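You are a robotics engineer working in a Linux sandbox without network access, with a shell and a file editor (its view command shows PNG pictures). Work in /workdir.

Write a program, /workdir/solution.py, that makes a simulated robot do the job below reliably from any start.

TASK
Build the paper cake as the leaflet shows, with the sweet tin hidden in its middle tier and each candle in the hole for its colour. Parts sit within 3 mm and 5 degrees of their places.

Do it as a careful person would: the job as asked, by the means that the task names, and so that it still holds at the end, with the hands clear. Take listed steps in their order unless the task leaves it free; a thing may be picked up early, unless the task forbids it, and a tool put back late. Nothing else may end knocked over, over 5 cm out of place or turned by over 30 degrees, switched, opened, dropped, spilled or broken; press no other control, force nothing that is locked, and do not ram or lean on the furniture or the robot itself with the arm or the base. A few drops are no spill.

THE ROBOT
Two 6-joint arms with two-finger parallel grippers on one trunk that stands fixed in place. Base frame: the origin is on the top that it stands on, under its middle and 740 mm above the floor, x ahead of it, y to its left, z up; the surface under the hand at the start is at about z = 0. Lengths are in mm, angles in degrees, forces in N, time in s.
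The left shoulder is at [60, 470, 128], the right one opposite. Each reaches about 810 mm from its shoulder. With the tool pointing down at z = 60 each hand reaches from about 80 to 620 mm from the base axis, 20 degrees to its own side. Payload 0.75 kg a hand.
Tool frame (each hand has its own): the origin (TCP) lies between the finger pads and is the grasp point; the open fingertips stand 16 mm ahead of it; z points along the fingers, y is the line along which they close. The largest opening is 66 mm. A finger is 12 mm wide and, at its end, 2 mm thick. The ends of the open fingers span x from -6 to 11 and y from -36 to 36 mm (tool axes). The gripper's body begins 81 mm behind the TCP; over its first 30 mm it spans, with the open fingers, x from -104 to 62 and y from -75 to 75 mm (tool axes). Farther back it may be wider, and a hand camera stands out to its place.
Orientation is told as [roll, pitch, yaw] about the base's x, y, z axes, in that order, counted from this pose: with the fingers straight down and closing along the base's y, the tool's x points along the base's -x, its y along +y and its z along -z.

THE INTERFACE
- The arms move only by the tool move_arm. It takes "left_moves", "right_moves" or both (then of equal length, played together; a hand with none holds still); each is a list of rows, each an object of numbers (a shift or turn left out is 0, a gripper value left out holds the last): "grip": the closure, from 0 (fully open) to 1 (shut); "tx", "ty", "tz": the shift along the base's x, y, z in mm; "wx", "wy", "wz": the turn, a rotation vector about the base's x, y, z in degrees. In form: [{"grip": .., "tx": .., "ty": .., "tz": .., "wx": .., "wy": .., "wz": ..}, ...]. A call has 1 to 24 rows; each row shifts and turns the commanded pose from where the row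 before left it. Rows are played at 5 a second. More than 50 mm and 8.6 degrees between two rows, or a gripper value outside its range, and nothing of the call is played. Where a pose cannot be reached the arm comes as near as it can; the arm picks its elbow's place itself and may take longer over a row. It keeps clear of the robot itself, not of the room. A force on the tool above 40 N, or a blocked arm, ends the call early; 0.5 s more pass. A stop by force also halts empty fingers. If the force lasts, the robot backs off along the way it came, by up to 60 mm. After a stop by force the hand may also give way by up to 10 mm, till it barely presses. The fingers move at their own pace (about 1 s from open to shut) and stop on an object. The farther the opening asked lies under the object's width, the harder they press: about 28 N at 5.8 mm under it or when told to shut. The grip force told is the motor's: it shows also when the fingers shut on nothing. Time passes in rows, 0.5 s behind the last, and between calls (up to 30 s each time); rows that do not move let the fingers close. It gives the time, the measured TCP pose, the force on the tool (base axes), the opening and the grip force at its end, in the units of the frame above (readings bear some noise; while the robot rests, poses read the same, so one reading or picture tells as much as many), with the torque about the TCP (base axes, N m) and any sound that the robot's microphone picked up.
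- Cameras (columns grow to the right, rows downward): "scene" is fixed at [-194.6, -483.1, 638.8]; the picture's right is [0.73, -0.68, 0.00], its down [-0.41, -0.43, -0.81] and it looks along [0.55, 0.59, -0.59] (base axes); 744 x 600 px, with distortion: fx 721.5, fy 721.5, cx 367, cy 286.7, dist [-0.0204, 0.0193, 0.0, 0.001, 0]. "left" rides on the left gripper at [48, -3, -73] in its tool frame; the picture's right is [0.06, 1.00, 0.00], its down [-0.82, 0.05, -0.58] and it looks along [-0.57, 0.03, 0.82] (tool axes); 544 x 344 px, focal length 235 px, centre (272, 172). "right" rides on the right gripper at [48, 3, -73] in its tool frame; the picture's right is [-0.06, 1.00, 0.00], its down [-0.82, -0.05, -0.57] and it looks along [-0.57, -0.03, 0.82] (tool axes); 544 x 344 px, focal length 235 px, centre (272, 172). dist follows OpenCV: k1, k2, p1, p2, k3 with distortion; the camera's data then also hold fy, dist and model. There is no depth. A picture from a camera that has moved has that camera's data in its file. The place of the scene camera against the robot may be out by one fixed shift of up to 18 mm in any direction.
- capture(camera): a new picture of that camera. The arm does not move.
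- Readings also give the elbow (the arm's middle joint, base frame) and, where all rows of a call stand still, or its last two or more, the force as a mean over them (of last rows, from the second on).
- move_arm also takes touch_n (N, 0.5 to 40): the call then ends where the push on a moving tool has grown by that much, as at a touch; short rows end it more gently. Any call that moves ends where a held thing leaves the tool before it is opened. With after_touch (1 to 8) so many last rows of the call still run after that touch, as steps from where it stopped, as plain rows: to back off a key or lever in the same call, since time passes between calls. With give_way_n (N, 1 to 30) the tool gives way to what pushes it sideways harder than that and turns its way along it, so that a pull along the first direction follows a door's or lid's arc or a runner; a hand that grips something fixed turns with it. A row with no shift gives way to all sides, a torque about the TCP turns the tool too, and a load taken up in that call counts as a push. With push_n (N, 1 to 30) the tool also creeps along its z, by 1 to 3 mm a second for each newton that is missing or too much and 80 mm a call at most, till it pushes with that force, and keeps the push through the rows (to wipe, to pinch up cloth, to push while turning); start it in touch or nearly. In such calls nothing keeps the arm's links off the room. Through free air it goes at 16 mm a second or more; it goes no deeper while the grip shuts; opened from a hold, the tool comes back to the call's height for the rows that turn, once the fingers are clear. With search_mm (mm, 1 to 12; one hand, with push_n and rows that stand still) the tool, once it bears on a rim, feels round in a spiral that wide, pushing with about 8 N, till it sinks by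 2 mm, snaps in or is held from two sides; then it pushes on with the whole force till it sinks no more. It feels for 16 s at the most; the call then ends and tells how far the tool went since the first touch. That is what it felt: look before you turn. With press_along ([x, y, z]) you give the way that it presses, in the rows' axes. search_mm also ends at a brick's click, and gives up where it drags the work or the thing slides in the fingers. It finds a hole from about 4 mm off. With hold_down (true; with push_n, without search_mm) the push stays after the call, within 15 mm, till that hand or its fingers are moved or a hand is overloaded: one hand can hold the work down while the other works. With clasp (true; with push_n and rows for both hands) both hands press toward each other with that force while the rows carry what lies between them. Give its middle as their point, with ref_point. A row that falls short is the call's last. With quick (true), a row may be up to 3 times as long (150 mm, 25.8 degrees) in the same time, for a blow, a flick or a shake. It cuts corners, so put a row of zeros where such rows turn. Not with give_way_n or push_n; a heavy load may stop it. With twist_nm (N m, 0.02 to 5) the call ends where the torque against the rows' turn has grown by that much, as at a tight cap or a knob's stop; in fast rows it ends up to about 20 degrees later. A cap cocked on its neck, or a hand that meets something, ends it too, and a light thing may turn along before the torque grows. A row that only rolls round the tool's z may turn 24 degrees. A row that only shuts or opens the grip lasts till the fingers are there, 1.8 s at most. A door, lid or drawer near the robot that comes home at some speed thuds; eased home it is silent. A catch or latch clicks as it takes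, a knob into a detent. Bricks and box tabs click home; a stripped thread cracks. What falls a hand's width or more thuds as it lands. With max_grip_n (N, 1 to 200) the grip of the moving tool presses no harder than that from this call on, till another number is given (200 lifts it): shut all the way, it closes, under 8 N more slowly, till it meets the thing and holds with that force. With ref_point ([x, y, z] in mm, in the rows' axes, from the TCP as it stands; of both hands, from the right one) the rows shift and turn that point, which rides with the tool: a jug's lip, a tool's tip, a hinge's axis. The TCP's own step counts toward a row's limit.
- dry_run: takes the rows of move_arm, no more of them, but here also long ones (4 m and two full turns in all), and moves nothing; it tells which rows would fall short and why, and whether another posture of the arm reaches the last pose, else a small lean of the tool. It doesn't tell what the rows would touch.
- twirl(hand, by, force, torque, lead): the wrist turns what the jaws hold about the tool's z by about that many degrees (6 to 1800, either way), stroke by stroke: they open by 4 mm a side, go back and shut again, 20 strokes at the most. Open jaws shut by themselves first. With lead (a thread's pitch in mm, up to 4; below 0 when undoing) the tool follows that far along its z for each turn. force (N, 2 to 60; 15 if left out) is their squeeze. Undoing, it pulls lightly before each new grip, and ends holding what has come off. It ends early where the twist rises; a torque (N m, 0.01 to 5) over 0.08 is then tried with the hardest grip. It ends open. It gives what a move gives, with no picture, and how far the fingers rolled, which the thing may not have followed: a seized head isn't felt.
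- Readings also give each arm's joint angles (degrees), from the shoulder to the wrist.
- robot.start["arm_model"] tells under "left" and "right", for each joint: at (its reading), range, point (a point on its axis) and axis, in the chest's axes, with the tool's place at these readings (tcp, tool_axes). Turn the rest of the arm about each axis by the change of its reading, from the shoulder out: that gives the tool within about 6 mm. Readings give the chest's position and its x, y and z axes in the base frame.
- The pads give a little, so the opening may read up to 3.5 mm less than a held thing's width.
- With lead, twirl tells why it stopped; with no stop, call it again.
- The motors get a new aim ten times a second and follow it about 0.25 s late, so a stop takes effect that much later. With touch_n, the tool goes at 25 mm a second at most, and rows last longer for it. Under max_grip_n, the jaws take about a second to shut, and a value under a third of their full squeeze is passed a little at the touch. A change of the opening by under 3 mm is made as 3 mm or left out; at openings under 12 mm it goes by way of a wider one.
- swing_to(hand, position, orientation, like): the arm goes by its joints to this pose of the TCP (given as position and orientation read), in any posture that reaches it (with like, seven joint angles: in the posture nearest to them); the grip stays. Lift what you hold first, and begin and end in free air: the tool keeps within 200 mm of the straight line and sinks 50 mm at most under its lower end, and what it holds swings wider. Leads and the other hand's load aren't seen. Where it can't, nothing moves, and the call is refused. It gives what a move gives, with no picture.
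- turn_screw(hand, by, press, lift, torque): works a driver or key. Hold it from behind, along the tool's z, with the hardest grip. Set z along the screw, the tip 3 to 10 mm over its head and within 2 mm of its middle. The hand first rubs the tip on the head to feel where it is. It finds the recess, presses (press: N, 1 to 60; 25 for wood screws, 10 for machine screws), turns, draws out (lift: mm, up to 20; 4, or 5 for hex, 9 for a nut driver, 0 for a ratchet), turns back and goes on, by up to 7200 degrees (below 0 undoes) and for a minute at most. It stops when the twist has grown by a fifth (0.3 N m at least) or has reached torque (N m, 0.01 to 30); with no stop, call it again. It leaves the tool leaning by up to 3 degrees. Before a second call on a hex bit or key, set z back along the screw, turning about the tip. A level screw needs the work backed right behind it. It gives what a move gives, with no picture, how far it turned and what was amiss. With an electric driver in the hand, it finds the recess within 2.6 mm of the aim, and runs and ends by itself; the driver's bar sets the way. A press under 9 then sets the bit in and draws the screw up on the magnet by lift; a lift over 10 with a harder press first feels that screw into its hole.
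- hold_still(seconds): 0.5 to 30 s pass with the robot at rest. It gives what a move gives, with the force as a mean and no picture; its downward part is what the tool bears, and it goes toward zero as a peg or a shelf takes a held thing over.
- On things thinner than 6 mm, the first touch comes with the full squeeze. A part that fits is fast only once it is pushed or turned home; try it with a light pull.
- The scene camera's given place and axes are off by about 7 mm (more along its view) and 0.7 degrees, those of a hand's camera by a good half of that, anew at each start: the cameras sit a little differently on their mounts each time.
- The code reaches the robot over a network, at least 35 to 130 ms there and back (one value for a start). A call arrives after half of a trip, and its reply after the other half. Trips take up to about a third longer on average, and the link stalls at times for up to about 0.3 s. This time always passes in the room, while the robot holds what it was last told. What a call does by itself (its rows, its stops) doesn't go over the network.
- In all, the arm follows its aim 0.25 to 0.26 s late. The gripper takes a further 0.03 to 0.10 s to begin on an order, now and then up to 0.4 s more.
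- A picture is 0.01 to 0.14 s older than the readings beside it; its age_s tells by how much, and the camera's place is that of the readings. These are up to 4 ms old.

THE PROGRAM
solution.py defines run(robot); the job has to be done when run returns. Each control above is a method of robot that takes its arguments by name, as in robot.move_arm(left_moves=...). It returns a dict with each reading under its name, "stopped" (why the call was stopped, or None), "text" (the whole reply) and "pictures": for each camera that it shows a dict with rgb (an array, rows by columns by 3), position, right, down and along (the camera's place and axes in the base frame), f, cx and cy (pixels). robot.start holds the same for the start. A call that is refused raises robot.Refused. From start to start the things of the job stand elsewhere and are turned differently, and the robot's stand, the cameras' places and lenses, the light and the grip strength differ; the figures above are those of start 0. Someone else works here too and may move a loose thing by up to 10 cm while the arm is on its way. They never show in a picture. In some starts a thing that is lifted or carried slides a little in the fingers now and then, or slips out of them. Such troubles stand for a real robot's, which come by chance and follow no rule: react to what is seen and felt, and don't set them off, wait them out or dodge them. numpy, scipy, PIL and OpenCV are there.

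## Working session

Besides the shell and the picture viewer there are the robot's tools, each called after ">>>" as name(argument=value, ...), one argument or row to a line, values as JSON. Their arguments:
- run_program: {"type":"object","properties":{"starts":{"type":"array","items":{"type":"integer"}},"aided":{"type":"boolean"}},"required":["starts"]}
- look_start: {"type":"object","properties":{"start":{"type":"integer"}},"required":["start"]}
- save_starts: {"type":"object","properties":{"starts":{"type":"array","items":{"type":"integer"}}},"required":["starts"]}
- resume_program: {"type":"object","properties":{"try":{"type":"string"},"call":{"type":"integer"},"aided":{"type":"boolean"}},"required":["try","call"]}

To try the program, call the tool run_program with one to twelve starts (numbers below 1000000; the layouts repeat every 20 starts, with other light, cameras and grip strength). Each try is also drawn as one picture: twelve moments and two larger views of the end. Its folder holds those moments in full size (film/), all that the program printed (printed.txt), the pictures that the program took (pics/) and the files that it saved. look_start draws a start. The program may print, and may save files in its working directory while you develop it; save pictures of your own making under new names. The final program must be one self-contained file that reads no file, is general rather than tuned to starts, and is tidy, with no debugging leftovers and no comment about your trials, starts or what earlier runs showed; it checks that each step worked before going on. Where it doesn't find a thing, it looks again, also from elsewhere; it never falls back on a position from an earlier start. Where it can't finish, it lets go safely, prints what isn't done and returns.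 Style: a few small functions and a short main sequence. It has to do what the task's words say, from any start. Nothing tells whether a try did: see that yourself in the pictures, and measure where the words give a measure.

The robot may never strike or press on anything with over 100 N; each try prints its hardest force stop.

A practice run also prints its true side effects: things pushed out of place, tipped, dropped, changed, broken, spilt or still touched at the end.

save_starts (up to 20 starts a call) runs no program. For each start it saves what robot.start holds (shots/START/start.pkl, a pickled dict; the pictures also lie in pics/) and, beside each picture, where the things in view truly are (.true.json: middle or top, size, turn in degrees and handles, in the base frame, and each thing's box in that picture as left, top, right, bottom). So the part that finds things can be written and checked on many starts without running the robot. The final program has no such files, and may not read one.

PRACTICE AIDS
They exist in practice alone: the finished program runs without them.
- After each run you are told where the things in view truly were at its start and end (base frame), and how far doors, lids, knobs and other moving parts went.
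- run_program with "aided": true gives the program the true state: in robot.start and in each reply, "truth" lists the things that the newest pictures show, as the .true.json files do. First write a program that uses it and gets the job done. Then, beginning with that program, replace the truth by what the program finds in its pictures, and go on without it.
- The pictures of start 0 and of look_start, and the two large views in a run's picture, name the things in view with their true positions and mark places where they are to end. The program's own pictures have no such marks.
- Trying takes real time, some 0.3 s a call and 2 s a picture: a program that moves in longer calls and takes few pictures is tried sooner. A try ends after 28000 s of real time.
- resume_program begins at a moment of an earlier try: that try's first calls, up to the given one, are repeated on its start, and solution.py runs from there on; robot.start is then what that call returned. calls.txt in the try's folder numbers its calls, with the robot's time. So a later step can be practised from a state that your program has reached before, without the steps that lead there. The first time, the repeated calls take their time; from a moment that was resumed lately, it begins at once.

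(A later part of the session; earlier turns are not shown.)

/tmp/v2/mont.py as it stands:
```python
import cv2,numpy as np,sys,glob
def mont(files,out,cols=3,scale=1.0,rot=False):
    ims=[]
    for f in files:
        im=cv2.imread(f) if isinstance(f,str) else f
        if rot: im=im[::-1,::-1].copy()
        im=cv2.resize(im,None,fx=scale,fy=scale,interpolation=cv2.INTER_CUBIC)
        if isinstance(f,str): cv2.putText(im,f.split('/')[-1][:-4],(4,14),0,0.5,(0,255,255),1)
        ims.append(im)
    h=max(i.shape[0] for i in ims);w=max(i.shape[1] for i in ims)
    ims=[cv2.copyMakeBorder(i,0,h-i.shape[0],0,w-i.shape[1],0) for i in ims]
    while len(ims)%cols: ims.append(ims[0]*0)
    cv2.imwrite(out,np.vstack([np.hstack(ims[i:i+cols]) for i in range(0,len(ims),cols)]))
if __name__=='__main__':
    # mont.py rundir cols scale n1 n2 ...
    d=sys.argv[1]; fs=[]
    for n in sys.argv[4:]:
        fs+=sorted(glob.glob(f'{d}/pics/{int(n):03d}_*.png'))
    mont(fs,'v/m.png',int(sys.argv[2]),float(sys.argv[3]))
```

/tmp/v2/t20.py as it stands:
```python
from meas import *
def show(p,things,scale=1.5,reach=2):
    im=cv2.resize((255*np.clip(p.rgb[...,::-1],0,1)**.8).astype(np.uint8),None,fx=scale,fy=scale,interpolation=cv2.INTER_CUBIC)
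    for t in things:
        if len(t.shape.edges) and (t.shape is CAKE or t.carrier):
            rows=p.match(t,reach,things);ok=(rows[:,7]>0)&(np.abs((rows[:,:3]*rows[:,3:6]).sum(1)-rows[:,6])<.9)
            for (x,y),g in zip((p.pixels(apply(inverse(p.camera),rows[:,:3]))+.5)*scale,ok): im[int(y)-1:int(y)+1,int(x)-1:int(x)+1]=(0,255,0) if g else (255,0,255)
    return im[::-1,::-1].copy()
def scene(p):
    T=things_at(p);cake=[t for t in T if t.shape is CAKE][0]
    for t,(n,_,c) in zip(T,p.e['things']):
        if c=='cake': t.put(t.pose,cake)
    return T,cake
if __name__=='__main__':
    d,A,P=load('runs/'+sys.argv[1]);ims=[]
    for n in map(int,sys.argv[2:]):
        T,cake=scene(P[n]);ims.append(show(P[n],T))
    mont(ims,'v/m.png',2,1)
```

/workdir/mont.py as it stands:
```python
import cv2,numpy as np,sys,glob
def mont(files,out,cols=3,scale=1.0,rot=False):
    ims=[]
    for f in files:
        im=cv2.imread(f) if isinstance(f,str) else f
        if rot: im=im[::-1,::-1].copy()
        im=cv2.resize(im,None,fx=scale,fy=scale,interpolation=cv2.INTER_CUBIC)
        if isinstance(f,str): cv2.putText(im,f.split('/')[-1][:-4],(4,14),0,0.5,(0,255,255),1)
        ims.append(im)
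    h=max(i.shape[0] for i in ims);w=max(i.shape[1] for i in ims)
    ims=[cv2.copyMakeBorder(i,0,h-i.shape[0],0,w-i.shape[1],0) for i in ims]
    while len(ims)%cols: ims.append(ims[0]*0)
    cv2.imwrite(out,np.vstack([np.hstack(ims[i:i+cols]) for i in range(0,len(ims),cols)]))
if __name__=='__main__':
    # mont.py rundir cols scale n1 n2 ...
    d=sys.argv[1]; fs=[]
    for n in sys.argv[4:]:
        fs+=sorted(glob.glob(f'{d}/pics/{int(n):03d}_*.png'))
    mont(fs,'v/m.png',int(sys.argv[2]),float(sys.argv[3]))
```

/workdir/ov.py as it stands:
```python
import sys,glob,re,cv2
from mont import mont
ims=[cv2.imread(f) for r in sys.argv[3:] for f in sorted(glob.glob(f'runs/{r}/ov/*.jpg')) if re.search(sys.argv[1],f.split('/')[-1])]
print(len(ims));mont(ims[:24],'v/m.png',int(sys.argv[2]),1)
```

```bash
cd /workdir && cat src/f_calib.py src/g_survey.py src/h_plan.py
```

```text
# ---------------------------------------------------------------- calibration on the cake

Sighting = namedtuple("Sighting", "arm joints cake_in_camera weight")
ERROR_DOUBT = np.array([2.0, 1.0, 1.0, 3.0, 3.0, 3.0, 0.3, 0.3, 0.3, 5.0, 4.0, 5.5, 0.4, 0.4, 0.01, 2.5, 2.5, 1.5])


def sight_cake(room, picture):
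    """The cake's pose as this one picture shows it, or None."""
    best = max((fit(room.cake, [picture], room.things, [4, 4, 4, 15, 15, 15], (12, 8, 4, 2, 2), start=guess)
                for guess in guess_cake(picture)), key=lambda found: found.count)
    note("sight", room.cake, best)
    if best.count < 60 or best.share < 0.5:
        return None
    spread = 2 * np.linalg.inv(best.information + 1e-3 * np.eye(6)) + np.diag([0.03] * 3 + [0.15] * 3) ** 2
    return Sighting(picture.arm, picture.joints, inverse(picture.camera) @ best.pose,
                    np.linalg.cholesky(np.linalg.inv(spread)).T)


def calibrate(arms, sightings, cake):
    """Fits both arms' errors and the cake's place to the sightings. Returns its pose and how many do not fit."""
    def cake_at(values):
        return frame(spin(2, np.radians(values[0])), [*values[1:], 0])

    def misses(values):
        found = np.zeros((len(sightings), 6))
        for k, (arm, rows, joints, seen) in enumerate(groups):
            if rows:
                found[rows] = to_six(inverse(cake_at(values[36:])) @ arm.camera(joints, values[18 * k:18 * k + 18]) @ seen)
        return (weights @ found[..., None])[..., 0]

    groups = []
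    for arm in arms:
        rows = [k for k, sighting in enumerate(sightings) if sighting.arm is arm]
        groups.append((arm, rows, np.array([sightings[k].joints for k in rows]),
                       np.array([sightings[k].cake_in_camera for k in rows])))
    weights = np.array([sighting.weight for sighting in sightings])
    values = np.r_[arms[0].errors, arms[1].errors, np.degrees(np.arctan2(cake[1, 0], cake[0, 0])), cake[:2, 3]]
    prior = 1 / np.r_[ERROR_DOUBT, ERROR_DOUBT, 1e4, 1e4, 1e4] ** 2
    for scale in (1000, 30, 5, 4, 4):
        miss = misses(values)
        slope = np.stack([(misses(values + 1e-3 * step) - miss).ravel() / 1e-3 for step in np.eye(39)], 1)
        weighted = slope.T / np.repeat(1 + (miss ** 2).sum(1) / scale ** 2, 6)
        values = values - np.linalg.solve(weighted @ slope + np.diag(prior), weighted @ miss.ravel() + prior * values)
    arms[0].errors, arms[1].errors = values[:18], values[18:36]
    return cake_at(values[36:]), int((norm(miss, axis=1) > 15).sum())


def find_cake(room):
    """The cake's pose, as a free hand sees it from high above the middle of the table."""
    for x, y in ((350, 0), (250, 100), (450, -100), (250, -100), (450, 100)):
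        for arm in [arm for arm in room.arms if not room.load(arm)]:
            room.park(arm.other)
            for picture in room.view(arm, np.array([x, y, 50.0]), 330, 1):
                sighting = sight_cake(room, picture)
                if sighting:
                    return level(picture.camera @ sighting.cake_in_camera)
    raise Trouble("the cake base is nowhere to be seen")


def follow_cake(room, pictures):
    """Corrects the cake's pose by the pictures, or finds it anew if it has been moved."""
    seen = max((fit(room.cake, pictures, room.things, [0.01, 0.01, 2, 5, 5, 0.01], reaches)
                for reaches in ((4, 3), (16, 12, 8, 4, 3))), key=lambda found: found.count)
    note("cake", room.cake, seen)
    if seen.share < 0.3:
        room.cake.put(find_cake(room))
        raise Trouble("the cake base had moved")
    room.cake.put(seen.pose)


def learn_arms(room):
    """Fits the arms' errors to looks at the cake from unlike postures. False if the cake moved meanwhile."""
    sightings, room.pictures = [], []
    for arm in room.arms:
        arm.errors = np.zeros(18)
    room.cake.put(find_cake(room))
    for arm, count in zip(room.arms * 2, (5, 10, 5)):
        room.park(arm.other)
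        postures, _ = room.vantages(arm, room.cake.middle + 15 * UP, 230, room.cake)
        enough = len(sightings) + count
        for _ in range(count + 5):
            visited = np.array([arm.read] + [picture.joints for picture in room.pictures if picture.arm is arm])
            room.visit(arm, postures, norm((postures[:, None] - visited) * [4, 2, 2, 2, 2, 0.6], axis=2).min(1))
            room.pictures.append(arm.look())
            sighting = sight_cake(room, room.pictures[-1])
            if sighting:
                sightings.append(sighting)
                pose, misfits = calibrate(room.arms, sightings, room.cake.pose)
                if misfits > 2:
                    return False
                room.cake.put(pose)
            if len(sightings) == enough:
                break
    return len(sightings) > 15


# ---------------------------------------------------------------- finding the things

def wall_at(x):
    return frame(spin(2, -np.pi / 2) @ spin(0, np.radians(-30)), [x, 0, 0])


def survey(room):
    """Pictures of the whole working area, from new places each time."""
    pictures = []
    for arm in room.arms:
        for x, y in ((420, 330), (260, 330), (210, 150), (380, 190)):
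            pictures += room.view(arm, np.array([x, y * np.sign(arm.shoulder[1]), 20]), 250, 2, steep=0.8)
    return pictures


def likely(find):
    return find.share > 0.27 and find.covered > max(0.5 - find.share, 0)


def take_stock(room, shapes):
    """Puts a thing into the room for each of the shapes, looking again while any is missing."""
    for _ in range(4):
        pictures, room.pictures = room.pictures + survey(room), []
        cake = find_cake(room)
        if np.abs(cake - room.cake.pose).max() > 8:
            room.cake.put(cake)
            continue
        for shape in dict.fromkeys(shapes):
            for find in recognise(shape, pictures, room.things) if len(room.all(shape)) < shapes.count(shape) else []:
                known, found = room.all(shape), Thing(shape, find.pose)
                if likely(find) and len(known) < shapes.count(shape) and all(
                        norm(other.middle - found.middle) > shape.size for other in known):
                    room.things.append(found)
                    note("stock", found, find)
        if all(len(room.all(shape)) == shapes.count(shape) for shape in shapes):
            break


def get_to_know(room):
    """Finds the cake, learns the arms' errors on it, and then finds everything else."""
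    wall = Thing(BACK_WALL, wall_at(470))
    room.things += [wall, room.cake]
    room.cake.put(find_cake(room))
    wall.put(wall_at(max(470, room.cake.middle[0] + 110)))
    if not any(learn_arms(room) for _ in range(4)):
        raise Trouble("the looks at the cake base do not agree")
    take_stock(room, [DRUM, TOP_TIER, LID, TIN, STAR, *[ROSE] * 4, *CANDLES.values(), TRAY, TRAY])
    for tray in room.all(TRAY):
        if sum(norm(thing.middle - tray.middle) < 150 for thing in room.things if thing.shape in CANDLES.values()) > 2:
            tray.shape = RACK_TRAY
    farthest = max(apply(thing.pose, thing.shape.hull)[:, 0].max() for thing in room.things if thing is not wall)
    wall.put(wall_at(max(farthest + 15, wall.pose[0, 3])))
    room.floor = 30


def seek(room, thing):
    """Searches for a thing that is not where it was: first around that place, then everywhere."""
    others, pictures = room.without(thing), []
    for search in range(3):
        pictures += survey(room) if search else room.view(room.nearer_arm(thing.middle), thing.middle * [1, 1, 0.3], 260, 4)
        for find in recognise(thing.shape, pictures, others):
            if likely(find):
                return thing.put(find.pose)
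    raise Trouble(f"the {thing.shape.name} is nowhere to be seen")


def examine(room, arm, thing):
    """Looks closely at a thing, and corrects its pose and those of its neighbours."""
    pictures = room.view(arm, thing.middle, 105 + 1.3 * thing.shape.size, 3, thing)
    others = room.without(thing)
    for other in others:
        if other.carrier is None and len(other.shape.edges) and distance([other], thing.middle[None], 80)[0] < 60:
            doubt = [3, 3, 3, 3, 3, 3] if other.shape is ROSE else [0.1, 0.1, 1, 2, 2, 0.5]
            fitted = fit(other, pictures, room.things, doubt)
            if fitted.share > 0.4 and fitted.count > 30:
                other.put(fitted.pose)
    find = max(assess(thing.shape, thing.pose, pictures, others), identify(thing.shape, thing.middle, pictures, others),
               key=lambda find: find.score)
    note("examine", thing, find, pictures)
    if not likely(find):
        seek(room, thing)
        raise Trouble(f"the {thing.shape.name} had moved")
    thing.put(find.pose)


# ---------------------------------------------------------------- choosing grips and ways

SPARE, LET_GO = 10, 6  # how much wider than a thing the fingers open to take it and to leave it
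HOP_COST = 2.0
Hop = namedtuple("Hop", "arm grip seat next_arm")


class Seat(Thing):
    """A place for a thing: on the table, or on a base into whose rim it slides by depth."""

    def __init__(self, pose, base=None, depth=0):
        super().__init__(None)
        self.base, self.depth = base, depth
        self.put(pose, base)

    def turned(self, turn):
        return Seat(self.pose @ turn, self.base, self.depth)


def opened(hold, spare):
    return np.clip(hold.width + spare, 13, WIDEST)


def sample_grips(thing):
    """Tool poses in the thing's frame. If it is held already, the first is the present one."""
    hold, count = thing.shape.hold, 4000
    most_lean = 1.25 if tilt(thing.pose) < 15 else np.pi
    turns = leaning(0, RANDOM.uniform(-most_lean, most_lean, count))
    middles = np.c_[np.zeros(count), hold.offset * RANDOM.choice([-1, 1], count), RANDOM.uniform(hold.low, hold.high, count)]
    grips = frame(turns, middles - RANDOM.uniform(-3, 12, (count, 1)) * turns[..., 2])
    grips = grips[looseness(hold, grips) < 2][:int(190 * most_lean ** 1.5)]
    if isinstance(thing.carrier, Arm):
        grips[0] = inverse(thing.local)
    return grips


def looseness(hold, grips):
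    """A cost for each grip that grows as less of the thing lies on the pads."""
    heights = np.arange(hold.low, hold.high, 0.5)
    x, _, z = np.moveaxis(apply(inverse(grips), heights[:, None] * UP), -1, 0)
    length = 0.5 * ((z < 14) & (z > -15) & (np.abs(x) < 9.5 - 0.35 * z)).sum(-1)
    return (10 / (length + 0.1)) ** 2


def awkwardness(room, arm, thing, pose, grips, spare):
    """A cost for each grip and yaw with the thing at a pose: it grows as the hand comes nearer to anything."""
    hold = thing.shape.hold
    pose = shifted(pose, 2.5 * UP * (tilt(pose) > 45))  # the fingertips may touch what a thing lies on
    tools = pose @ frame(spin(2, hold.yaws)) @ grips[:, None]
    others = room.without(thing)
    opening = opened(hold, spare)
    ease = np.where(tools[..., 2, 2] < -0.3, 2.5, 0)
    keep = ease > 0
    tips = apply(tools[keep], [[x, side * (opening / 2 + 1), 15] for x in (-4, 4) for side in (1, -1)])
    ease[keep] *= np.minimum(distance(others, tips, 3), tips[..., 2]).min(1) > 1.5
    for height in (0, HOVER, 20):
        keep = ease > 0.3
        ease[keep] *= arm.reaches(arm.solve(shifted(tools[keep], height * UP)), 0.05)
        keep = ease > 0.3
        joints = arm.solve(shifted(tools[keep], height * UP))
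        centres, radii = arm.body(joints, opening)
        clear = (distance([Thing(thing.shape, pose)], centres, 50) - radii).min(1) > 1.5
        gaps = room.gaps(arm, joints, opening, others, alone=True)
        ease[keep] = np.minimum(ease[keep], clear * (gaps / (2.5 + 0.3 * radii)).min(1))
    return np.where(ease > 0.3, (0.8 / np.maximum(ease, 0.3)) ** 2 + 0.6 * (1 + tools[..., 2, 2]), np.inf)


def free_spots(room, thing, arm=None):
    """Up to four spots on the table with room for a thing, the best first: between the arms, or handy for one."""
    spots = np.c_[RANDOM.uniform([120, -330], [420, 330], (800, 2)), np.full(800, 5)]
    room_there = distance(room.without(thing), spots, 80) - np.ptp(thing.shape.hull[:, 0]) / 2
    handy = arm.reaches(arm.solve(frame(TOOL_DOWN, spots)), 0.12) if arm else np.abs(spots[:, 1]) < 260
    merit = np.where(handy & (room_there > 22), 2.5 * room_there - norm(spots - [260, 0, 0], axis=1), -np.inf)
    best = []
    while len(best) < 4 and merit.max() > -np.inf:
        best.append(spots[merit.argmax(), :2])
        merit[norm(spots[:, :2] - best[-1], axis=1) < 55] = -np.inf
    return best


def resting_places(room, thing, seat):
    """Places where a thing can be left for the other hand, or for another grip."""
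    if thing.shape is STAR:
        return [seat.turned(frame(spin(2, yaw))) for yaw in np.radians([30, 60, 90, 120, 150])]
    turns = [(0, 0)] + [(yaw, 90) for yaw in range(0, 360, 45) if tilt(thing.pose) > 30] + [(0, 180)] * int(tilt(thing.pose) > 135)
    return [Seat(pose) for spot in free_spots(room, thing)
            for pose in resting(thing.shape, np.array([[*spot, 0, *turn] for turn in turns]))]


def plan(room, thing, seat):
    """The first hop of the easiest way to bring a thing to its seat, if need be by way of resting places."""
    grips = sample_grips(thing)
    loose = looseness(thing.shape.hold, grips)
    stations, tables = [Seat(thing.pose), seat], []
    for last_chance in (False, True):
        stations += resting_places(room, thing, seat) if last_chance else []
        tables += [[awkwardness(room, arm, thing, station.pose, grips, LET_GO if station is seat else SPARE) for arm in room.arms]
                   for station in stations[len(tables):]]
        easiest = np.min(tables, -1)  # by station, arm and grip
        if isinstance(thing.carrier, Arm):
            easiest[0] = np.inf
            easiest[0, room.arms.index(thing.carrier), 0] = loose[0] = 0
        hops = easiest[:, None] + easiest + loose + HOP_COST
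        total, onward = dijkstra(np.minimum(hops.min((2, 3)), 1e6).T, True, 1, True)
        if total[0] < 2.2 * HOP_COST:
            break
    if total[0] >= 1e6:
        raise Trouble(f"no way to bring the {thing.shape.name} to its place")
    stop = onward[0]
    side, grip = np.unravel_index(hops[0, stop].argmin(), hops.shape[2:])
    taken, left = (frame(spin(2, thing.shape.hold.yaws[tables[k][side][grip].argmin()])) for k in (0, stop))
    if isinstance(thing.carrier, Arm):
        taken = np.eye(4)
    next_side = side if stop == 1 else hops[stop, onward[stop]].min(1).argmin()
    plan.info = (total[0], stop, onward[stop], easiest[0, side, grip], easiest[stop, side, grip], loose[grip])
    return Hop(room.arms[side], taken @ grips[grip], stations[stop].turned(left @ inverse(taken)), room.arms[next_side])
```

```bash
cd /workdir && cat src/i_handle.py src/y_main.py; cat dev.py; cat sm.sh nt.sh ed.py
```

```text
# ---------------------------------------------------------------- taking and leaving things

LANDMARK_DOUBTS = [0.2, 0.2, 0.3, 1.5, 1.5, 1.5], [0.05, 0.05, 0.05, 0.7, 0.7, 0.7]


def confirm(room, arm, thing):
    """One more look, to be sure that the thing has not moved."""
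    picture = arm.look()
    fitted = fit(thing, [picture], room.things, [2, 2, 2, 2, 2, 2], (5, 3, 2))
    across = np.cross(apply(fitted.pose, thing.shape.middle) - thing.middle, unit(thing.middle - picture.camera[:3, 3]))
    note("confirm", thing, fitted)
    if fitted.share < 0.15 or norm(across) > 3:
        raise Trouble(f"the {thing.shape.name} is not where it was")


def holds(arm, thing):
    return -4.5 < arm.opening - thing.shape.hold.width < 3 and arm.opening > 0.4


def come_down(arm, target):
    """Sinks onto a pose in ever shorter steps. False if something holds the hand up."""
    lag = 0
    for height in (30, 18, 8, 2, 0, 0):
        if arm.pose[2, 3] > target[2, 3] + height + 1.5:
            arm.line(shifted(target, height * UP))
            note("down", arm.pose[:3, 3] - target[:3, 3] - height * UP)
            behind = arm.pose[2, 3] - target[2, 3] - height
            lag = lag + behind if behind > 1.5 and height < 30 else 0
            if lag > 8:
                return False
    return True


def pick(room, arm, thing, grip):
    target = thing.pose @ grip
    room.park(arm.other)
    arm.open_to(opened(thing.shape.hold, SPARE))
    room.travel(arm, arm.solve(shifted(target, HOVER * UP)))
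    confirm(room, arm, thing)
    if not come_down(arm, target):
        raise Trouble(f"the fingers cannot get down to the {thing.shape.name}")
    miss = to_six(inverse(arm.pose) @ target)
    arm.grasp()
    note("gripped", thing, arm.opening, miss)
    if not holds(arm, thing):
        raise Trouble(f"the fingers missed the {thing.shape.name}")
    thing.put(arm.pose @ to_pose(miss * [0, 1, 0, 1, 0, 1]) @ inverse(grip), arm)
    arm.line(shifted(arm.pose, HOVER * UP))


def measure_held(room, arm, thing, base, pictures):
    """Finds how the held thing lies against the base that it is to go on, whatever the arms' errors are."""
    if base:
        follow_cake(room, pictures)
    for picture in pictures:
        for landmark, doubt in zip(dict.fromkeys([room.cake, base or room.cake]), LANDMARK_DOUBTS):
            seen = fit(Thing(landmark.shape, landmark.pose), [picture], room.without(landmark), doubt, (6, 3, 2),
                       frame(place=thing.pose[:3, 3]))
            if seen.count > 20 and seen.share > 0.3:
                picture.correction = landmark.pose @ inverse(seen.pose) @ picture.correction
        picture.correction = arm.pose @ inverse(picture.hands[arm]) @ picture.correction
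    slips = arm.pose @ to_pose(RANDOM.normal(size=(800, 6)) * [0, 12, 0, 4, 0, 5]) @ thing.local
    guesses = thing.pose, slips[cover(thing.shape, slips, pictures).argmax()]
    kept, slipped = (fit(thing, pictures, room.things, [0.7, 4, 0.7, 3, 1.5, 3], (6, 3, 2, 2), arm.pose, guess)
                     for guess in guesses)
    fitted = slipped if slipped.count > 1.3 * kept.count + 4 else kept
    note("held", thing, fitted, pictures, fitted is slipped)
    if fitted.share < 0.15:
        raise BadGrip(f"cannot see how the {thing.shape.name} lies in the hand")
    turned = norm(to_six(inverse(thing.pose) @ fitted.pose)[:3])
    thing.put(fitted.pose, arm)
    if turned > 9:
        raise Trouble(f"the {thing.shape.name} has turned in the hand")


def sink(arm, foot, seat):
    """Lowers a foot as far as it goes, pressing only lightly at the rim and the bottom. Returns the arm's lag."""
    for height, most_lag in ((seat.depth + 1.5, 5.5), (seat.depth - 2.3, 2.6), (2, 5.5), (-5, 3)):
        lag = arm.lower(foot, seat.pose[2, 3] + height, most_lag)
        if lag >= most_lag:
            break
    return lag


def set_down(room, arm, thing, seat):
    """Lowers a held thing into its seat. Where it meets the rim, it is lifted and tried a little to one side."""
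    def above(height):
        return shifted(seat.pose, height * UP) @ inverse(thing.local)

    room.park(arm.other)
    room.travel(arm, arm.solve(above(HOVER)))
    for attempt in range(15):
        if attempt % 3 == 0:
            arm.line(above(seat.depth + 16))
            pictures = room.view(arm.other, seat.pose[:3, 3] + (seat.depth + 9) * UP, 160, 2, thing, 0.5, arm.pose[:3, [2]].T)
            measure_held(room, arm, thing, seat.base, pictures + [arm.look()])
            gaps = room.gaps(arm, arm.solve(above(0))[None], WIDEST, room.without(thing), alone=True)
            if gaps[0, 2 * len(FINGER_BALLS):].min() < 2:
                raise Trouble(f"the hand has no room to set the {thing.shape.name} down")
        clear = seat.depth + 2 + 7 * norm(arm.pose[:2, 2])  # a leaning hand dips when the arm turns back
        arm.line(above(clear + 2), 4)
        foot, inward = thing.local[:3, 3], unit((arm.shoulder - seat.pose[:3, 3]) * [1, 1, 0])
        aside = 0.4 * inward + 0.33 * attempt ** 0.5 * spin(2, 2.4 * attempt) @ inward  # a pressed foot slides outward
        arm.line_up(foot, seat.pose[:3, 3] + clear * UP + aside, 0.3 if seat.depth else 0.8)
        note("settled", thing.pose[:3, 3] - seat.pose[:3, 3], tilt(thing.pose))
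        lag = sink(arm, foot, seat)
        note("lowered", thing.pose[:3, 3] - seat.pose[:3, 3], tilt(thing.pose))
        if not seat.depth or thing.pose[2, 3] < seat.pose[2, 3] + seat.depth / 2:
            arm.shift([0.7 * lag * UP])
            note("home", thing, thing.pose[:3, 3] - seat.pose[:3, 3], tilt(thing.pose), f"attempt {attempt}")
            return let_go(arm, thing, LET_GO if seat.base else SPARE)
        arm.hoist(lag + 6)
    raise BadGrip(f"the {thing.shape.name} does not go in")


def let_go(arm, thing, spare):
    thing.put(thing.pose)
    arm.open_to(opened(thing.shape.hold, spare))
    arm.line(shifted(arm.pose, HOVER * UP))


def lay_aside(room, arm, thing):
    """Lays a held thing on a free spot of the table, tilted as it is."""
    centres, radii = arm.balls()
    lowest = min((centres[:, 2] - radii).min(), apply(thing.pose, thing.shape.hull)[:, 2].min())
    turned = frame(spin(2, np.radians(np.arange(0, 360, 15)))) @ shifted(arm.pose, -np.r_[thing.middle[:2], lowest])
    poses = np.array([shifted(turned, [*spot, 1]) for spot in free_spots(room, thing, arm)]).reshape(-1, 4, 4)
    poses = poses[arm.reaches(arm.solve(poses)) & arm.reaches(arm.solve(shifted(poses, HOVER * UP)))]
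    if not len(poses):
        raise Trouble(f"there is no room to lay the {thing.shape.name} down")
    best = poses[room.gaps(arm, arm.solve(poses), WIDEST, room.without(thing), alone=True).mean(1).argmax()]
    room.park(arm.other)
    room.travel(arm, arm.solve(shifted(best, HOVER * UP)))
    arm.line(best)
    let_go(arm, thing, SPARE)


def recover(room, thing, regrip):
    """After trouble: opens hands that hold nothing, lifts both clear and, for a new grip, lays the thing down."""
    for arm in room.arms:
        if thing.carrier is arm:
            arm.grasp()
            if not holds(arm, thing):
                thing.put(thing.pose)
        if not room.load(arm) and arm.opening < opened(thing.shape.hold, LET_GO) - 2:
            arm.open_to(opened(thing.shape.hold, SPARE))
        if room.gaps(arm, arm.joints[None], arm.opening, room.things).min() < 8:
            arm.line(shifted(arm.pose, 30 * UP), 4)
    if regrip and thing.carrier in room.arms and thing.shape is not STAR:  # a star cannot stand on its own
        lay_aside(room, thing.carrier, thing)


def in_place(thing, seat):
    off = inverse(seat.pose) @ thing.pose
    yaw = np.degrees(np.arctan2(abs(off[1, 0]), abs(off[0, 0]))) * (thing.shape is STAR)
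    note("in place?", thing, apply(off, thing.shape.middle) - thing.shape.middle, tilt(off), yaw)
    most_off, most_turn = (3.5, 7) if seat.base.shape is CAKE and seat.depth > 8 else (2.6, 4.5)
    return norm(apply(off, thing.shape.middle) - thing.shape.middle) < most_off and np.hypot(tilt(off), yaw) < most_turn


def advance(room, arm, thing, seat):
    """Makes the next hop toward the seat if it is this arm's. Returns the arm whose turn it is then."""
    hop = plan(room, thing, seat)
    note("plan", thing, hop, plan.info)
    if thing.carrier is not hop.arm:
        if hop.arm is not arm:
            return hop.arm
        pick(room, arm, thing, hop.grip)
    set_down(room, hop.arm, thing, hop.seat)
    return hop.next_arm


def bring(room, thing, seat):
    """Takes a thing to its seat, hop by hop, till a close look shows it there. False if that fails."""
    thing.put(thing.pose)
    arm, troubles = room.nearer_arm(thing.middle), 0
    for _ in range(20):
        try:
            if thing.carrier not in room.arms:
                examine(room, arm, thing)
                if in_place(thing, seat):
                    thing.put(thing.pose, room.cake)
                    return True
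            arm = advance(room, arm, thing, seat)
        except Trouble as trouble:
            print(trouble)
            troubles += 1
            with contextlib.suppress(Trouble):
                recover(room, thing, regrip=isinstance(trouble, BadGrip) or troubles % 3 == 0)
            if troubles == 9:
                break
    return False


# ---------------------------------------------------------------- the job

def steps(room):
    """The leaflet's steps: a shape, the shape that it goes on, where on that, and how deep it slides in."""
    yield TIN, CAKE, BOSS_TOP * UP, 0
    yield DRUM, CAKE, TIER_TOP * UP, BOSS_TOP - TIER_TOP
    yield LID, DRUM, 36 * UP, 6
    yield TOP_TIER, LID, 10 * UP, 14
    yield STAR, TOP_TIER, 20 * UP, 18
    for paint, hole in CANDLE_HOLES.items():
        yield CANDLES[paint], CAKE, hole - 15 * UP, 15
    for hole in sorted(ROSE_HOLES, key=lambda hole: -apply(room.cake.pose, hole)[1]):
        yield ROSE, CAKE, hole - 8.3 * UP, 8.3


def fill(room, shape, seat):
    """Brings a thing of this shape to a seat and returns it. Of several, the one that lies worst is tried first."""
    if all(thing.carrier for thing in room.all(shape)):
        take_stock(room, PARTS)
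    for thing in sorted((thing for thing in room.all(shape) if not thing.carrier), key=lambda thing: -tilt(thing.pose)):
        if bring(room, thing, seat):
            return thing
        stand_back(room)
    raise Trouble(f"no {shape.name} could be put in its place")


def build(room):
    """Does the steps in their order. Returns the seat of each thing."""
    seats = {}
    for shape, base_shape, place, depth in steps(room):
        base = room.all(base_shape)[0]
        seat = Seat(frame(room.cake.pose[:3, :3], apply(base.pose, place)), base, depth)
        seats[fill(room, shape, seat)] = seat
    return seats


def look_over(room, seats):
    """Looks at the finished cake from its corners and puts right any decoration that has shifted."""
    corners = apply(room.cake.pose, ROSE_HOLES + 40 * UP)
    pictures = [picture for corner in corners for picture in room.view(room.nearer_arm(corner), corner, 230, 2)]
    with contextlib.suppress(Trouble):
        follow_cake(room, pictures)
    for thing, seat in seats.items():
        if thing.shape not in (TIN, DRUM, LID, TOP_TIER):
            seen = fit(thing, pictures, room.things, [1, 1, 1, 1, 1, 1])
            note("over", thing, seen)
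            if (seen.share < 0.4 or not in_place(Thing(thing.shape, seen.pose), seat)) and not bring(room, thing, seat):
                raise Trouble(f"the {thing.shape.name} has left its place")


def stand_back(room):
    """Lays down whatever a hand still holds and takes both hands clear."""
    for arm in sorted(room.arms, key=lambda arm: not room.load(arm)):
        with contextlib.suppress(Trouble):
            if room.load(arm):
                lay_aside(room, arm, room.load(arm))
            room.park(arm)


def run(robot):
    room = Room(robot)
    try:
        get_to_know(room)
        look_over(room, build(room))
    except Trouble as trouble:
        missing = Counter(PARTS) - Counter(thing.shape for thing in room.things if thing.carrier is room.cake)
        print(f"Not done, as {trouble}. Still to be placed:", ", ".join(shape.name for shape in missing.elements()))
    stand_back(room)
"""dev logging around core"""
import sys,pickle,time,json; sys.path.insert(0,'/workdir')
import core
from core import *
np.set_printoptions(precision=2,suppress=True,linewidth=170)
rad=np.radians
LOG=[];MOVES=[];G=dict(tag='',room=None)
def tag(t): G['tag']=t
_look=Arm.look
def look(s):
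    cap=s.robot.capture;box={}
    class R:
        def capture(_,**k): box['o']=cap(**k);return box['o']
    r=s.robot;s.robot=R();p=_look(s);s.robot=r;o=box['o'];room=G['room']
    sh=dict(o['pictures'][s.side])
    LOG.append(dict(call=len(RAW)-1,tag=G['tag'],side=s.side,shot=sh,read=s.read.copy(),opening=s.opening,truth=o.get('truth'),mount=s.mount,all={b.side:(b.read.copy(),b.opening) for b in room.arms},
        things=[(t.shape.name,t.pose,'arm' if isinstance(t.carrier,Arm) else None if t.carrier is None else 'cake') for t in room.things]));p.n=len(LOG)-1
    return p
Arm.look=look
_init=Room.__init__
RAW=[]
class Spy:
    def __init__(s,r): s.r=r;s.start=r.start;s.Refused=r.Refused;RAW.append(('start',{},s.strip(r.start)))
    def strip(s,o): return {k:({c:{a:b for a,b in p.items() if a!='rgb'} for c,p in v.items()} if k=='pictures' else v) for k,v in o.items()}
    def __getattr__(s,n):
        def f(**k):
            o=getattr(s.r,n)(**k);RAW.append((n,k,s.strip(o)));return o
        return f
def init(s,robot): _init(s,Spy(robot));G['room']=s
Room.__init__=init
def save():
    room=G['room'];cake=[t for t in room.things if t.shape is CAKE]
    pickle.dump(dict(raw=RAW,log=LOG,moves=MOVES,cake=cake[0].pose if cake else None,errors={a.side:a.errors for a in room.arms}),open('log.pkl','wb'))
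NAMES={'sweet tin':TIN,'middle tier drum':DRUM,'tier lid':LID,'top tier':TOP_TIER,'star topper':STAR,'paper rose':ROSE,**{p+' paper candle':s for p,s in CANDLES.items()}}

import builtins
OUT=open('notes.txt','w')
def true_of(th):
    return ''
def fmt(w,th=None):
    if isinstance(w,np.ndarray): return str(w.round(1)).replace('  ',' ').replace('[ ','[')
    if isinstance(w,Thing): return w.shape.name
    if isinstance(w,Find): return f"c{w.covered:.2f} s{w.share:.2f} t{tilt(w.pose):.1f} mid{apply(w.pose,th.shape.middle).round(1)} moved{(apply(w.pose,th.shape.middle)-th.middle).round(1)}"
    if isinstance(w,Fit):
        ax=th.carrier.pose if isinstance(th.carrier,Arm) else frame(place=th.middle)
        return f"s{w.share:.2f} n{w.count} d{to_six(inverse(ax)@w.pose@inverse(th.pose)@ax).round(1)} tip{(w.pose[:3,3]-th.pose[:3,3]).round(2)}"
    if isinstance(w,Hop):
        g=w.grip;return f"{w.arm.side} lean{np.degrees(np.arctan2(g[2,0],-g[2,2]))*-1:.0f} z{g[2,3]:.0f} to{w.seat.pose[:3,3].round()} t{tilt(w.seat.pose):.0f}"
    if isinstance(w,list): return ' '.join(f"#{p.n}:{(apply(p.correction,th.pose[:3,3])-th.pose[:3,3]).round(1)}" for p in w)
    if isinstance(w,tuple): return str(np.array(w).round(1))
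    if isinstance(w,float): return f'{w:.1f}'
    return str(w)
import os;os.makedirs('ov',exist_ok=True)
def overlay(name,pics,th,pose,size=220):
    room=G['room'];keep=th.local;th.put(pose,th.carrier);ims=[]
    for p in pics:
        mid=th.middle-(8*UP if isinstance(th.carrier,Arm) else 0);r=int(max(1.3*th.shape.size,25)*p.focal/norm(p.camera[:3,3]-mid));c=p.pixels(apply(inverse(p.camera),mid));s=size/2/max(r,5)
        M=np.array([[-s,0,size/2+s*c[0]],[0,-s,size/2+s*c[1]]]);im=cv2.warpAffine((255*np.clip(p.rgb[...,::-1],0,1)**.7).astype(np.uint8),M,(size,size),flags=cv2.INTER_CUBIC)
        for t in room.things:
            if len(t.shape.edges) and (t is th or t is room.cake or t.carrier is room.cake):
                rows=p.match(t,2,[o for o in room.things if o.shape is not STAR or t.shape is not STAR])
                ok=(rows[:,7]>0)&(np.abs((rows[:,:3]*rows[:,3:6]).sum(1)-rows[:,6])<.9)
                for (x,y),g in zip(p.pixels(apply(inverse(p.camera),rows[:,:3]))@M[:,:2].T+M[:,2],ok):
                    if 0<=x<size and 0<=y<size: im[int(y):int(y)+2,int(x):int(x)+2]=((0,255,0) if t is th else (255,255,0)) if g else (255,0,255)
        cv2.putText(im,f'{name} #{p.n}',(2,10),0,.35,(0,255,255));ims.append(im)
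    th.local=keep
    for k,im in enumerate(ims): cv2.imwrite(f'ov/{len(RAW)-1:04d}_{name.replace(" ","_")}_{k}.jpg',im,[1,92])
def note(*w):
    th=next((x for x in w if isinstance(x,Thing)),None);pics=next((x for x in w if isinstance(x,list)),None);f=next((x for x in w if isinstance(x,(Fit,Find))),None)
    if pics and th and f: overlay(w[0]+' '+th.shape.name,pics,th,f.pose)
    if w[0]=='examine': w=w[:3]
    if w[0] in('held','settled','gripped') : w=w+(true_of(th),) if th else w
    th=next((x for x in w if isinstance(x,Thing)),None);G['tag']=w[0]
    print(f'[{len(RAW)-1} #{len(LOG)-1}]',*[fmt(x,th) for x in w],file=OUT,flush=True)
core.note=note
def pr(*w): builtins.print(*w);note('TROUBLE',*[str(x) for x in w])
core.print=pr
MODE=json.load(open('/workdir/mode.json'))
_steps=core.steps
import re
def steps(room):
    for s in _steps(room):
        if re.search(MODE.get('only','.'),s[0].name): yield s
core.steps=steps
START=os.getcwd().split('start')[-1]
DROPS={k:list(v) for k,v in MODE.get('drop',{}).get(START,{}).items()}
_travel=Room.travel
def travel(s,arm,*goals):
    th=s.load(arm)
    if th is not None and DROPS.get(th.shape.name) and G['tag']=='gripped':
        f=DROPS[th.shape.name].pop(0)
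        if f is not None:
            path=s.route(arm,goals[0])
            if f>0 and path is not None:
                gone=np.r_[0,np.cumsum(strides(arm.tool(path)))];path=path[gone<=f*gone[-1]];arm.follow(path,np.clip(0.9*s.gaps(arm,path,arm.opening,s.things).min(1),5,29))
            note('DROP',th,th.middle);arm.open_to(opened(th.shape.hold,8));s.arms[0].robot.hold_still(seconds=1);arm.open_to(0);raise Trouble('dropped on purpose')
    return _travel(s,arm,*goals)
Room.travel=travel
def verdict(robot):
    T=robot.capture(camera='scene').get('truth')
    if not T: return
    for side in('left','right'): T=T+[t for t in robot.capture(camera=side)['truth'] if not any(u['name']==t['name'] and u['centre']==t['centre'] for u in T)]
    for e in LOG[::-1][:8]: T=T+[t for t in e['truth'] or [] if not any(u['name']==t['name'] and norm(np.subtract(u['centre'],t['centre']))<9 for u in T)]
    c=[t for t in T if t['name']=='paper cake base'][0];G_=inverse(frame(spin(2,rad(c['yaw'])),c['centre'][:2]+[0]));out=[]
    for t in T:
        sh=NAMES.get(t['name']);p=apply(G_,t['centre'])
        if sh is None: continue
        want={TIN:[0,0,77],DRUM:[0,0,81.2],LID:[0,0,108],TOP_TIER:[0,0,125],STAR:[0,0,163]}.get(sh)
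        if sh is ROSE: want=min(ROSE_HOLES,key=lambda h:norm(h-p))+4*UP
        if want is None: want=CANDLE_HOLES[sh.name.split()[0]]+23*UP
        out.append(f"{sh.name.split()[0]}:{norm(p-want):.1f}/{t['tilt']}"+(f"/y{(t['yaw']-c['yaw']+90)%180-90:.0f}" if sh is STAR else ''))
    note('VERDICT',' '.join(out))
def run(robot):
    try: core.run(robot)
    finally: save();note('cpu',time.process_time());verdict(robot)
#!/bin/bash
# sm.sh RUNNO : summary
for d in runs/$1_start*; do echo "== ${d#runs/} $(grep cpu $d/notes.txt | cut -d' ' -f3-) hops $(grep -c home $d/notes.txt) tries $(grep home $d/notes.txt | awk '$NF>0{printf "%s:%s ",$4,$NF}')"
grep VERDICT $d/notes.txt | cut -d' ' -f4- | tr ' ' '\n' | awk -F'[:/]' '{n++; if($2>1.9||$3>2||$1=="star")printf "%s ",$0} END{print "n="n}'
grep TROUBLE $d/notes.txt | sed 's/ #[0-9]*//; s/TROUBLE //' | cut -c1-80 | uniq -f1 -c | sed 's/^ *//' | head -${2:-12}; done
#!/bin/bash
# nt.sh RUN from to [excl regex]
awk -v a=$2 -v b=$3 '{n=substr($1,2)+0; if(n>=a&&n<=b)print}' runs/$1/notes.txt | grep -vE "${4:-zzzz}" | sed 's/  */ /g; s/-0\. /0 /g; s/\([0-9]\)\. /\1 /g; s/\([0-9]\)\.\]/\1]/g' | cut -c1-170
def sub(f,*pairs):
    s=open('/workdir/src/'+f).read()
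    for a,b in zip(pairs[::2],pairs[1::2]):
        assert a in s,(f,a)
        s=s.replace(a,b)
    open('/workdir/src/'+f,'w').write(s)
def cut(f,a,b,new):
    s=open('/workdir/src/'+f).read();i=s.index(a);j=s.index(b,i) if b else len(s)
    open('/workdir/src/'+f,'w').write(s[:i]+new+s[j:])
```

```bash
cd /workdir && cat t31.py t32.py t37.py | head -90; grep -n "examine.*candle" runs/028_start2[0-6]/notes.txt | awk '{split($0,a," t"); print}' | grep -E " t(8|9|7)[0-9]\." | cut -c1-150
```

```text
from meas import *
from t20 import scene
import re,time
def cases(run,name='rose'):
    d,A,P=load('runs/'+run);L=open(f'runs/{run}/notes.txt').read().split('\n')
    for i,l in enumerate(L):
        if '] examine '+name in l:
            n=int(re.match(r'\[\d+ #(\d+)\]',l)[1]);ps=P[n-2:n+1];T,cake=scene(ps[-1])
            mid=np.array(re.findall(r'-?\d+\.?\d*',l.split('mid')[1])[:3],float)
            th=min([t for t in T if t.shape is ROSE],key=lambda t:norm(t.middle-mid))
            tr=[t for p in ps for t in p.e['truth'] or [] if t['name']=='paper rose']
            if not tr: continue
            tr=min(tr,key=lambda t:norm(np.subtract(t['centre'],mid)))
            if norm(np.subtract(tr['centre'],mid))<25: yield n,ps,T,th,tr
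if __name__=='__main__':
    import pickle
    tot=0;E=[];t0=time.time()
    for run in sys.argv[1:]:
        for n,ps,T,th,tr in cases(run):
            others=[t for t in T if t is not th]
            for k in range(2):
                f=identify(ROSE,th.middle,ps,others)
                e=(abs(tilt(f.pose)-tr['tilt']),norm(apply(f.pose,12.1*UP)-tr['centre']));E.append(e+(f.share,f.covered))
                if e[0]>9 or e[1]>3.5: print(run,n,f"true t{tr['tilt']} z{tr['centre'][2]} found t{tilt(f.pose):.0f} off{e[1]:.1f} s{f.share:.2f} c{f.covered:.2f}")
    E=np.array(E);print(len(E),'pct 50/90',np.percentile(E,[10,50,90],axis=0),time.time()-t0)
from t31 import *
def id2(shape,place,pictures,room):
    return max((assess(shape,evolve(shape,place,pictures,tilts),pictures,room) for tilts in [(t,) for t in shape.tilts]+[shape.tilts]),key=lambda f:f.score)
C=[(run,)+c for run in sys.argv[1:] for c in cases(run) if c[-1]['tilt'] not in (0,90,180) or c[0]%5==0]
for name,fn in(('old',identify),('new',id2)):
    t0=time.time();out=[];E=[]
    for run,n,ps,T,th,tr in C:
        others=[t for t in T if t is not th];F=[fn(ROSE,th.middle,ps,others) for k in range(4)]
        E+=[abs(tilt(f.pose)-tr['tilt']) for f in F]
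        if tr['tilt'] not in(0,90,180): out.append(f"{run[1:3]}s{run[9:]}#{n} t{tr['tilt']}: "+' '.join(f"{tilt(f.pose):.0f}({f.score:.2f})" for f in F))
    print(name,len(E),'bad',(np.array(E)>10).sum(),f'{(time.time()-t0)/len(E):.2f}s');print('\n'.join(out))
from meas import *
from t20 import scene
import time
def setup(run,n,name,pose=None):
    d,A,P=load('runs/'+run);p=P[n];T,cake=scene(p)
    for a in A.values(): a.read,a.opening=p.e['all'][a.side]
    room=Room.__new__(Room);room.things=T;room.cake=cake;room.arms=tuple(A.values());room.floor=30
    th=min([t for t in T if t.shape.name==name and not t.carrier],key=lambda t:norm(t.middle-p.camera[:3,3]))
    if th.shape is ROSE: place=min((h for h in ROSE_HOLES if all(norm(apply(cake.pose,h)-t.middle)>15 for t in T)),key=lambda h:-apply(cake.pose,h)[1])-8.3*UP;depth=8.3
    else: place=CANDLE_HOLES[name.split()[0]]-15*UP;depth=15
    return room,th,Seat(frame(cake.pose[:3,:3],apply(cake.pose,place)),cake,depth)
def last_pic(run,call):
    d=pickle.load(open(f'runs/{run}/log.pkl','rb'));return max(k for k,e in enumerate(d['log']) if e['call']<=call)
CASES=[('027_start16',710,'red candle'),('027_start16',965,'green candle'),('027_start18',968,'yellow candle'),('027_start18',1468,'rose'),('027_start19',888,'pink candle'),('027_start19',1000,'pink candle')]
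if __name__=='__main__':
  for run,call,name in CASES:
    room,th,seat=setup(run,last_pic(run,call),name);out=[];t0=time.time()
    for k in range(4):
        try: h=plan(room,th,seat);out.append(f"{h.arm.side[0]} {plan.info[0]:.0f}/{plan.info[1]}/{plan.info[3]:.1f},{plan.info[4]:.1f},{plan.info[5]:.1f}")
        except Trouble: out.append('-')
    print(name,th.middle.round(),f'{tilt(th.pose):.0f}',th.pose[:2,2].round(1),' | '.join(out),f'{(time.time()-t0)/4:.1f}s')
runs/028_start20/notes.txt:386:[827 #164] examine green candle c0.89 s0.71 t91.1 mid[223.7 -32.1   5.7] moved[ 1.1 -0.4 -1.7]
runs/028_start20/notes.txt:389:[839 #167] examine green candle c0.92 s0.79 t90.0 mid[223.9 -18.1   5.9] moved[ 0.2 14.1  0.2]
runs/028_start20/notes.txt:406:[875 #174] examine green candle c1.01 s0.73 t89.1 mid[198.7  56.8   6. ] moved[ 0.  -1.5  0.3]
runs/028_start20/notes.txt:417:[894 #178] examine green candle c1.01 s0.80 t89.0 mid[198.8  57.    6.2] moved[0.1 0.1 0.2]
runs/028_start22/notes.txt:437:[909 #177] examine purple candle c0.58 s0.64 t90.8 mid[ 430.1 -242.6   13.6] moved[  2.4 -12.4 -14.5]
runs/028_start22/notes.txt:459:[952 #184] examine purple candle c0.65 s0.69 t89.7 mid[200.4  59.5   6.5] moved[ 0.1 -2.4  0.2]
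runs/028_start22/notes.txt:478:[994 #191] examine purple candle c0.71 s0.73 t90.1 mid[204.8 -31.6   6. ] moved[-3.9  0.6  1.2]
runs/028_start22/notes.txt:630:[1212 #217] examine purple candle c0.74 s0.77 t90.9 mid[ 162.9 -281.9    5.7] moved[ 0.   0.4 -0.3]
runs/028_start22/notes.txt:640:[1231 #221] examine purple candle c0.79 s0.72 t91.5 mid[ 162.6 -282.     5.2] moved[-0.3 -0.1 -0.5]
runs/028_start22/notes.txt:832:[1471 #240] examine purple candle c0.71 s0.80 t89.4 mid[ 171.3 -152.     5.8] moved[-19.6  41.7 -41.2]
runs/028_start22/notes.txt:843:[1491 #244] examine purple candle c0.71 s0.79 t89.3 mid[ 171.5 -151.9    5.9] moved[0.2 0.1 0.1]
runs/028_start24/notes.txt:351:[1142 #306] examine blue candle c0.50 s0.47 t88.6 mid[ 296.5 -197.2   15.1] moved[-0.7  0.3  0.1]
runs/028_start24/notes.txt:354:[1149 #309] examine blue candle c0.49 s0.53 t89.7 mid[ 296.9 -197.7   14.8] moved[ 0.4 -0.5 -0.2]
runs/028_start24/notes.txt:357:[1157 #312] examine blue candle c0.44 s0.57 t88.4 mid[ 296.9 -197.6   15.1] moved[0.  0.1 0.2]
runs/028_start24/notes.txt:360:[1165 #315] examine blue candle c0.47 s0.66 t90.1 mid[ 297.  -197.1   14.4] moved[ 0.1  0.5 -0.7]
runs/028_start24/notes.txt:363:[1173 #318] examine blue candle c0.57 s0.63 t89.1 mid[ 297.  -197.7   14.5] moved[-0.  -0.6  0.1]
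runs/028_start24/notes.txt:366:[1180 #321] examine blue candle c0.49 s0.62 t89.3 mid[ 296.9 -197.7   14.6] moved[-0.1  0.1  0.1]
runs/028_start24/notes.txt:369:[1188 #324] examine blue candle c0.49 s0.51 t89.6 mid[ 297.2 -211.6   14.4] moved[  0.3 -13.9  -0.2]
runs/028_start25/notes.txt:425:[895 #177] examine purple candle c0.69 s0.69 t87.7 mid[ 368.8 -182.8   26.4] moved[-18.5 -12.5 -77.5]
```

```bash
cd /workdir && python ov.py '(0909|0952|0994|1212|0895)_examine_purple' 6 028_start22 028_start25 2>&1 | tail -3
```

```text
15
```

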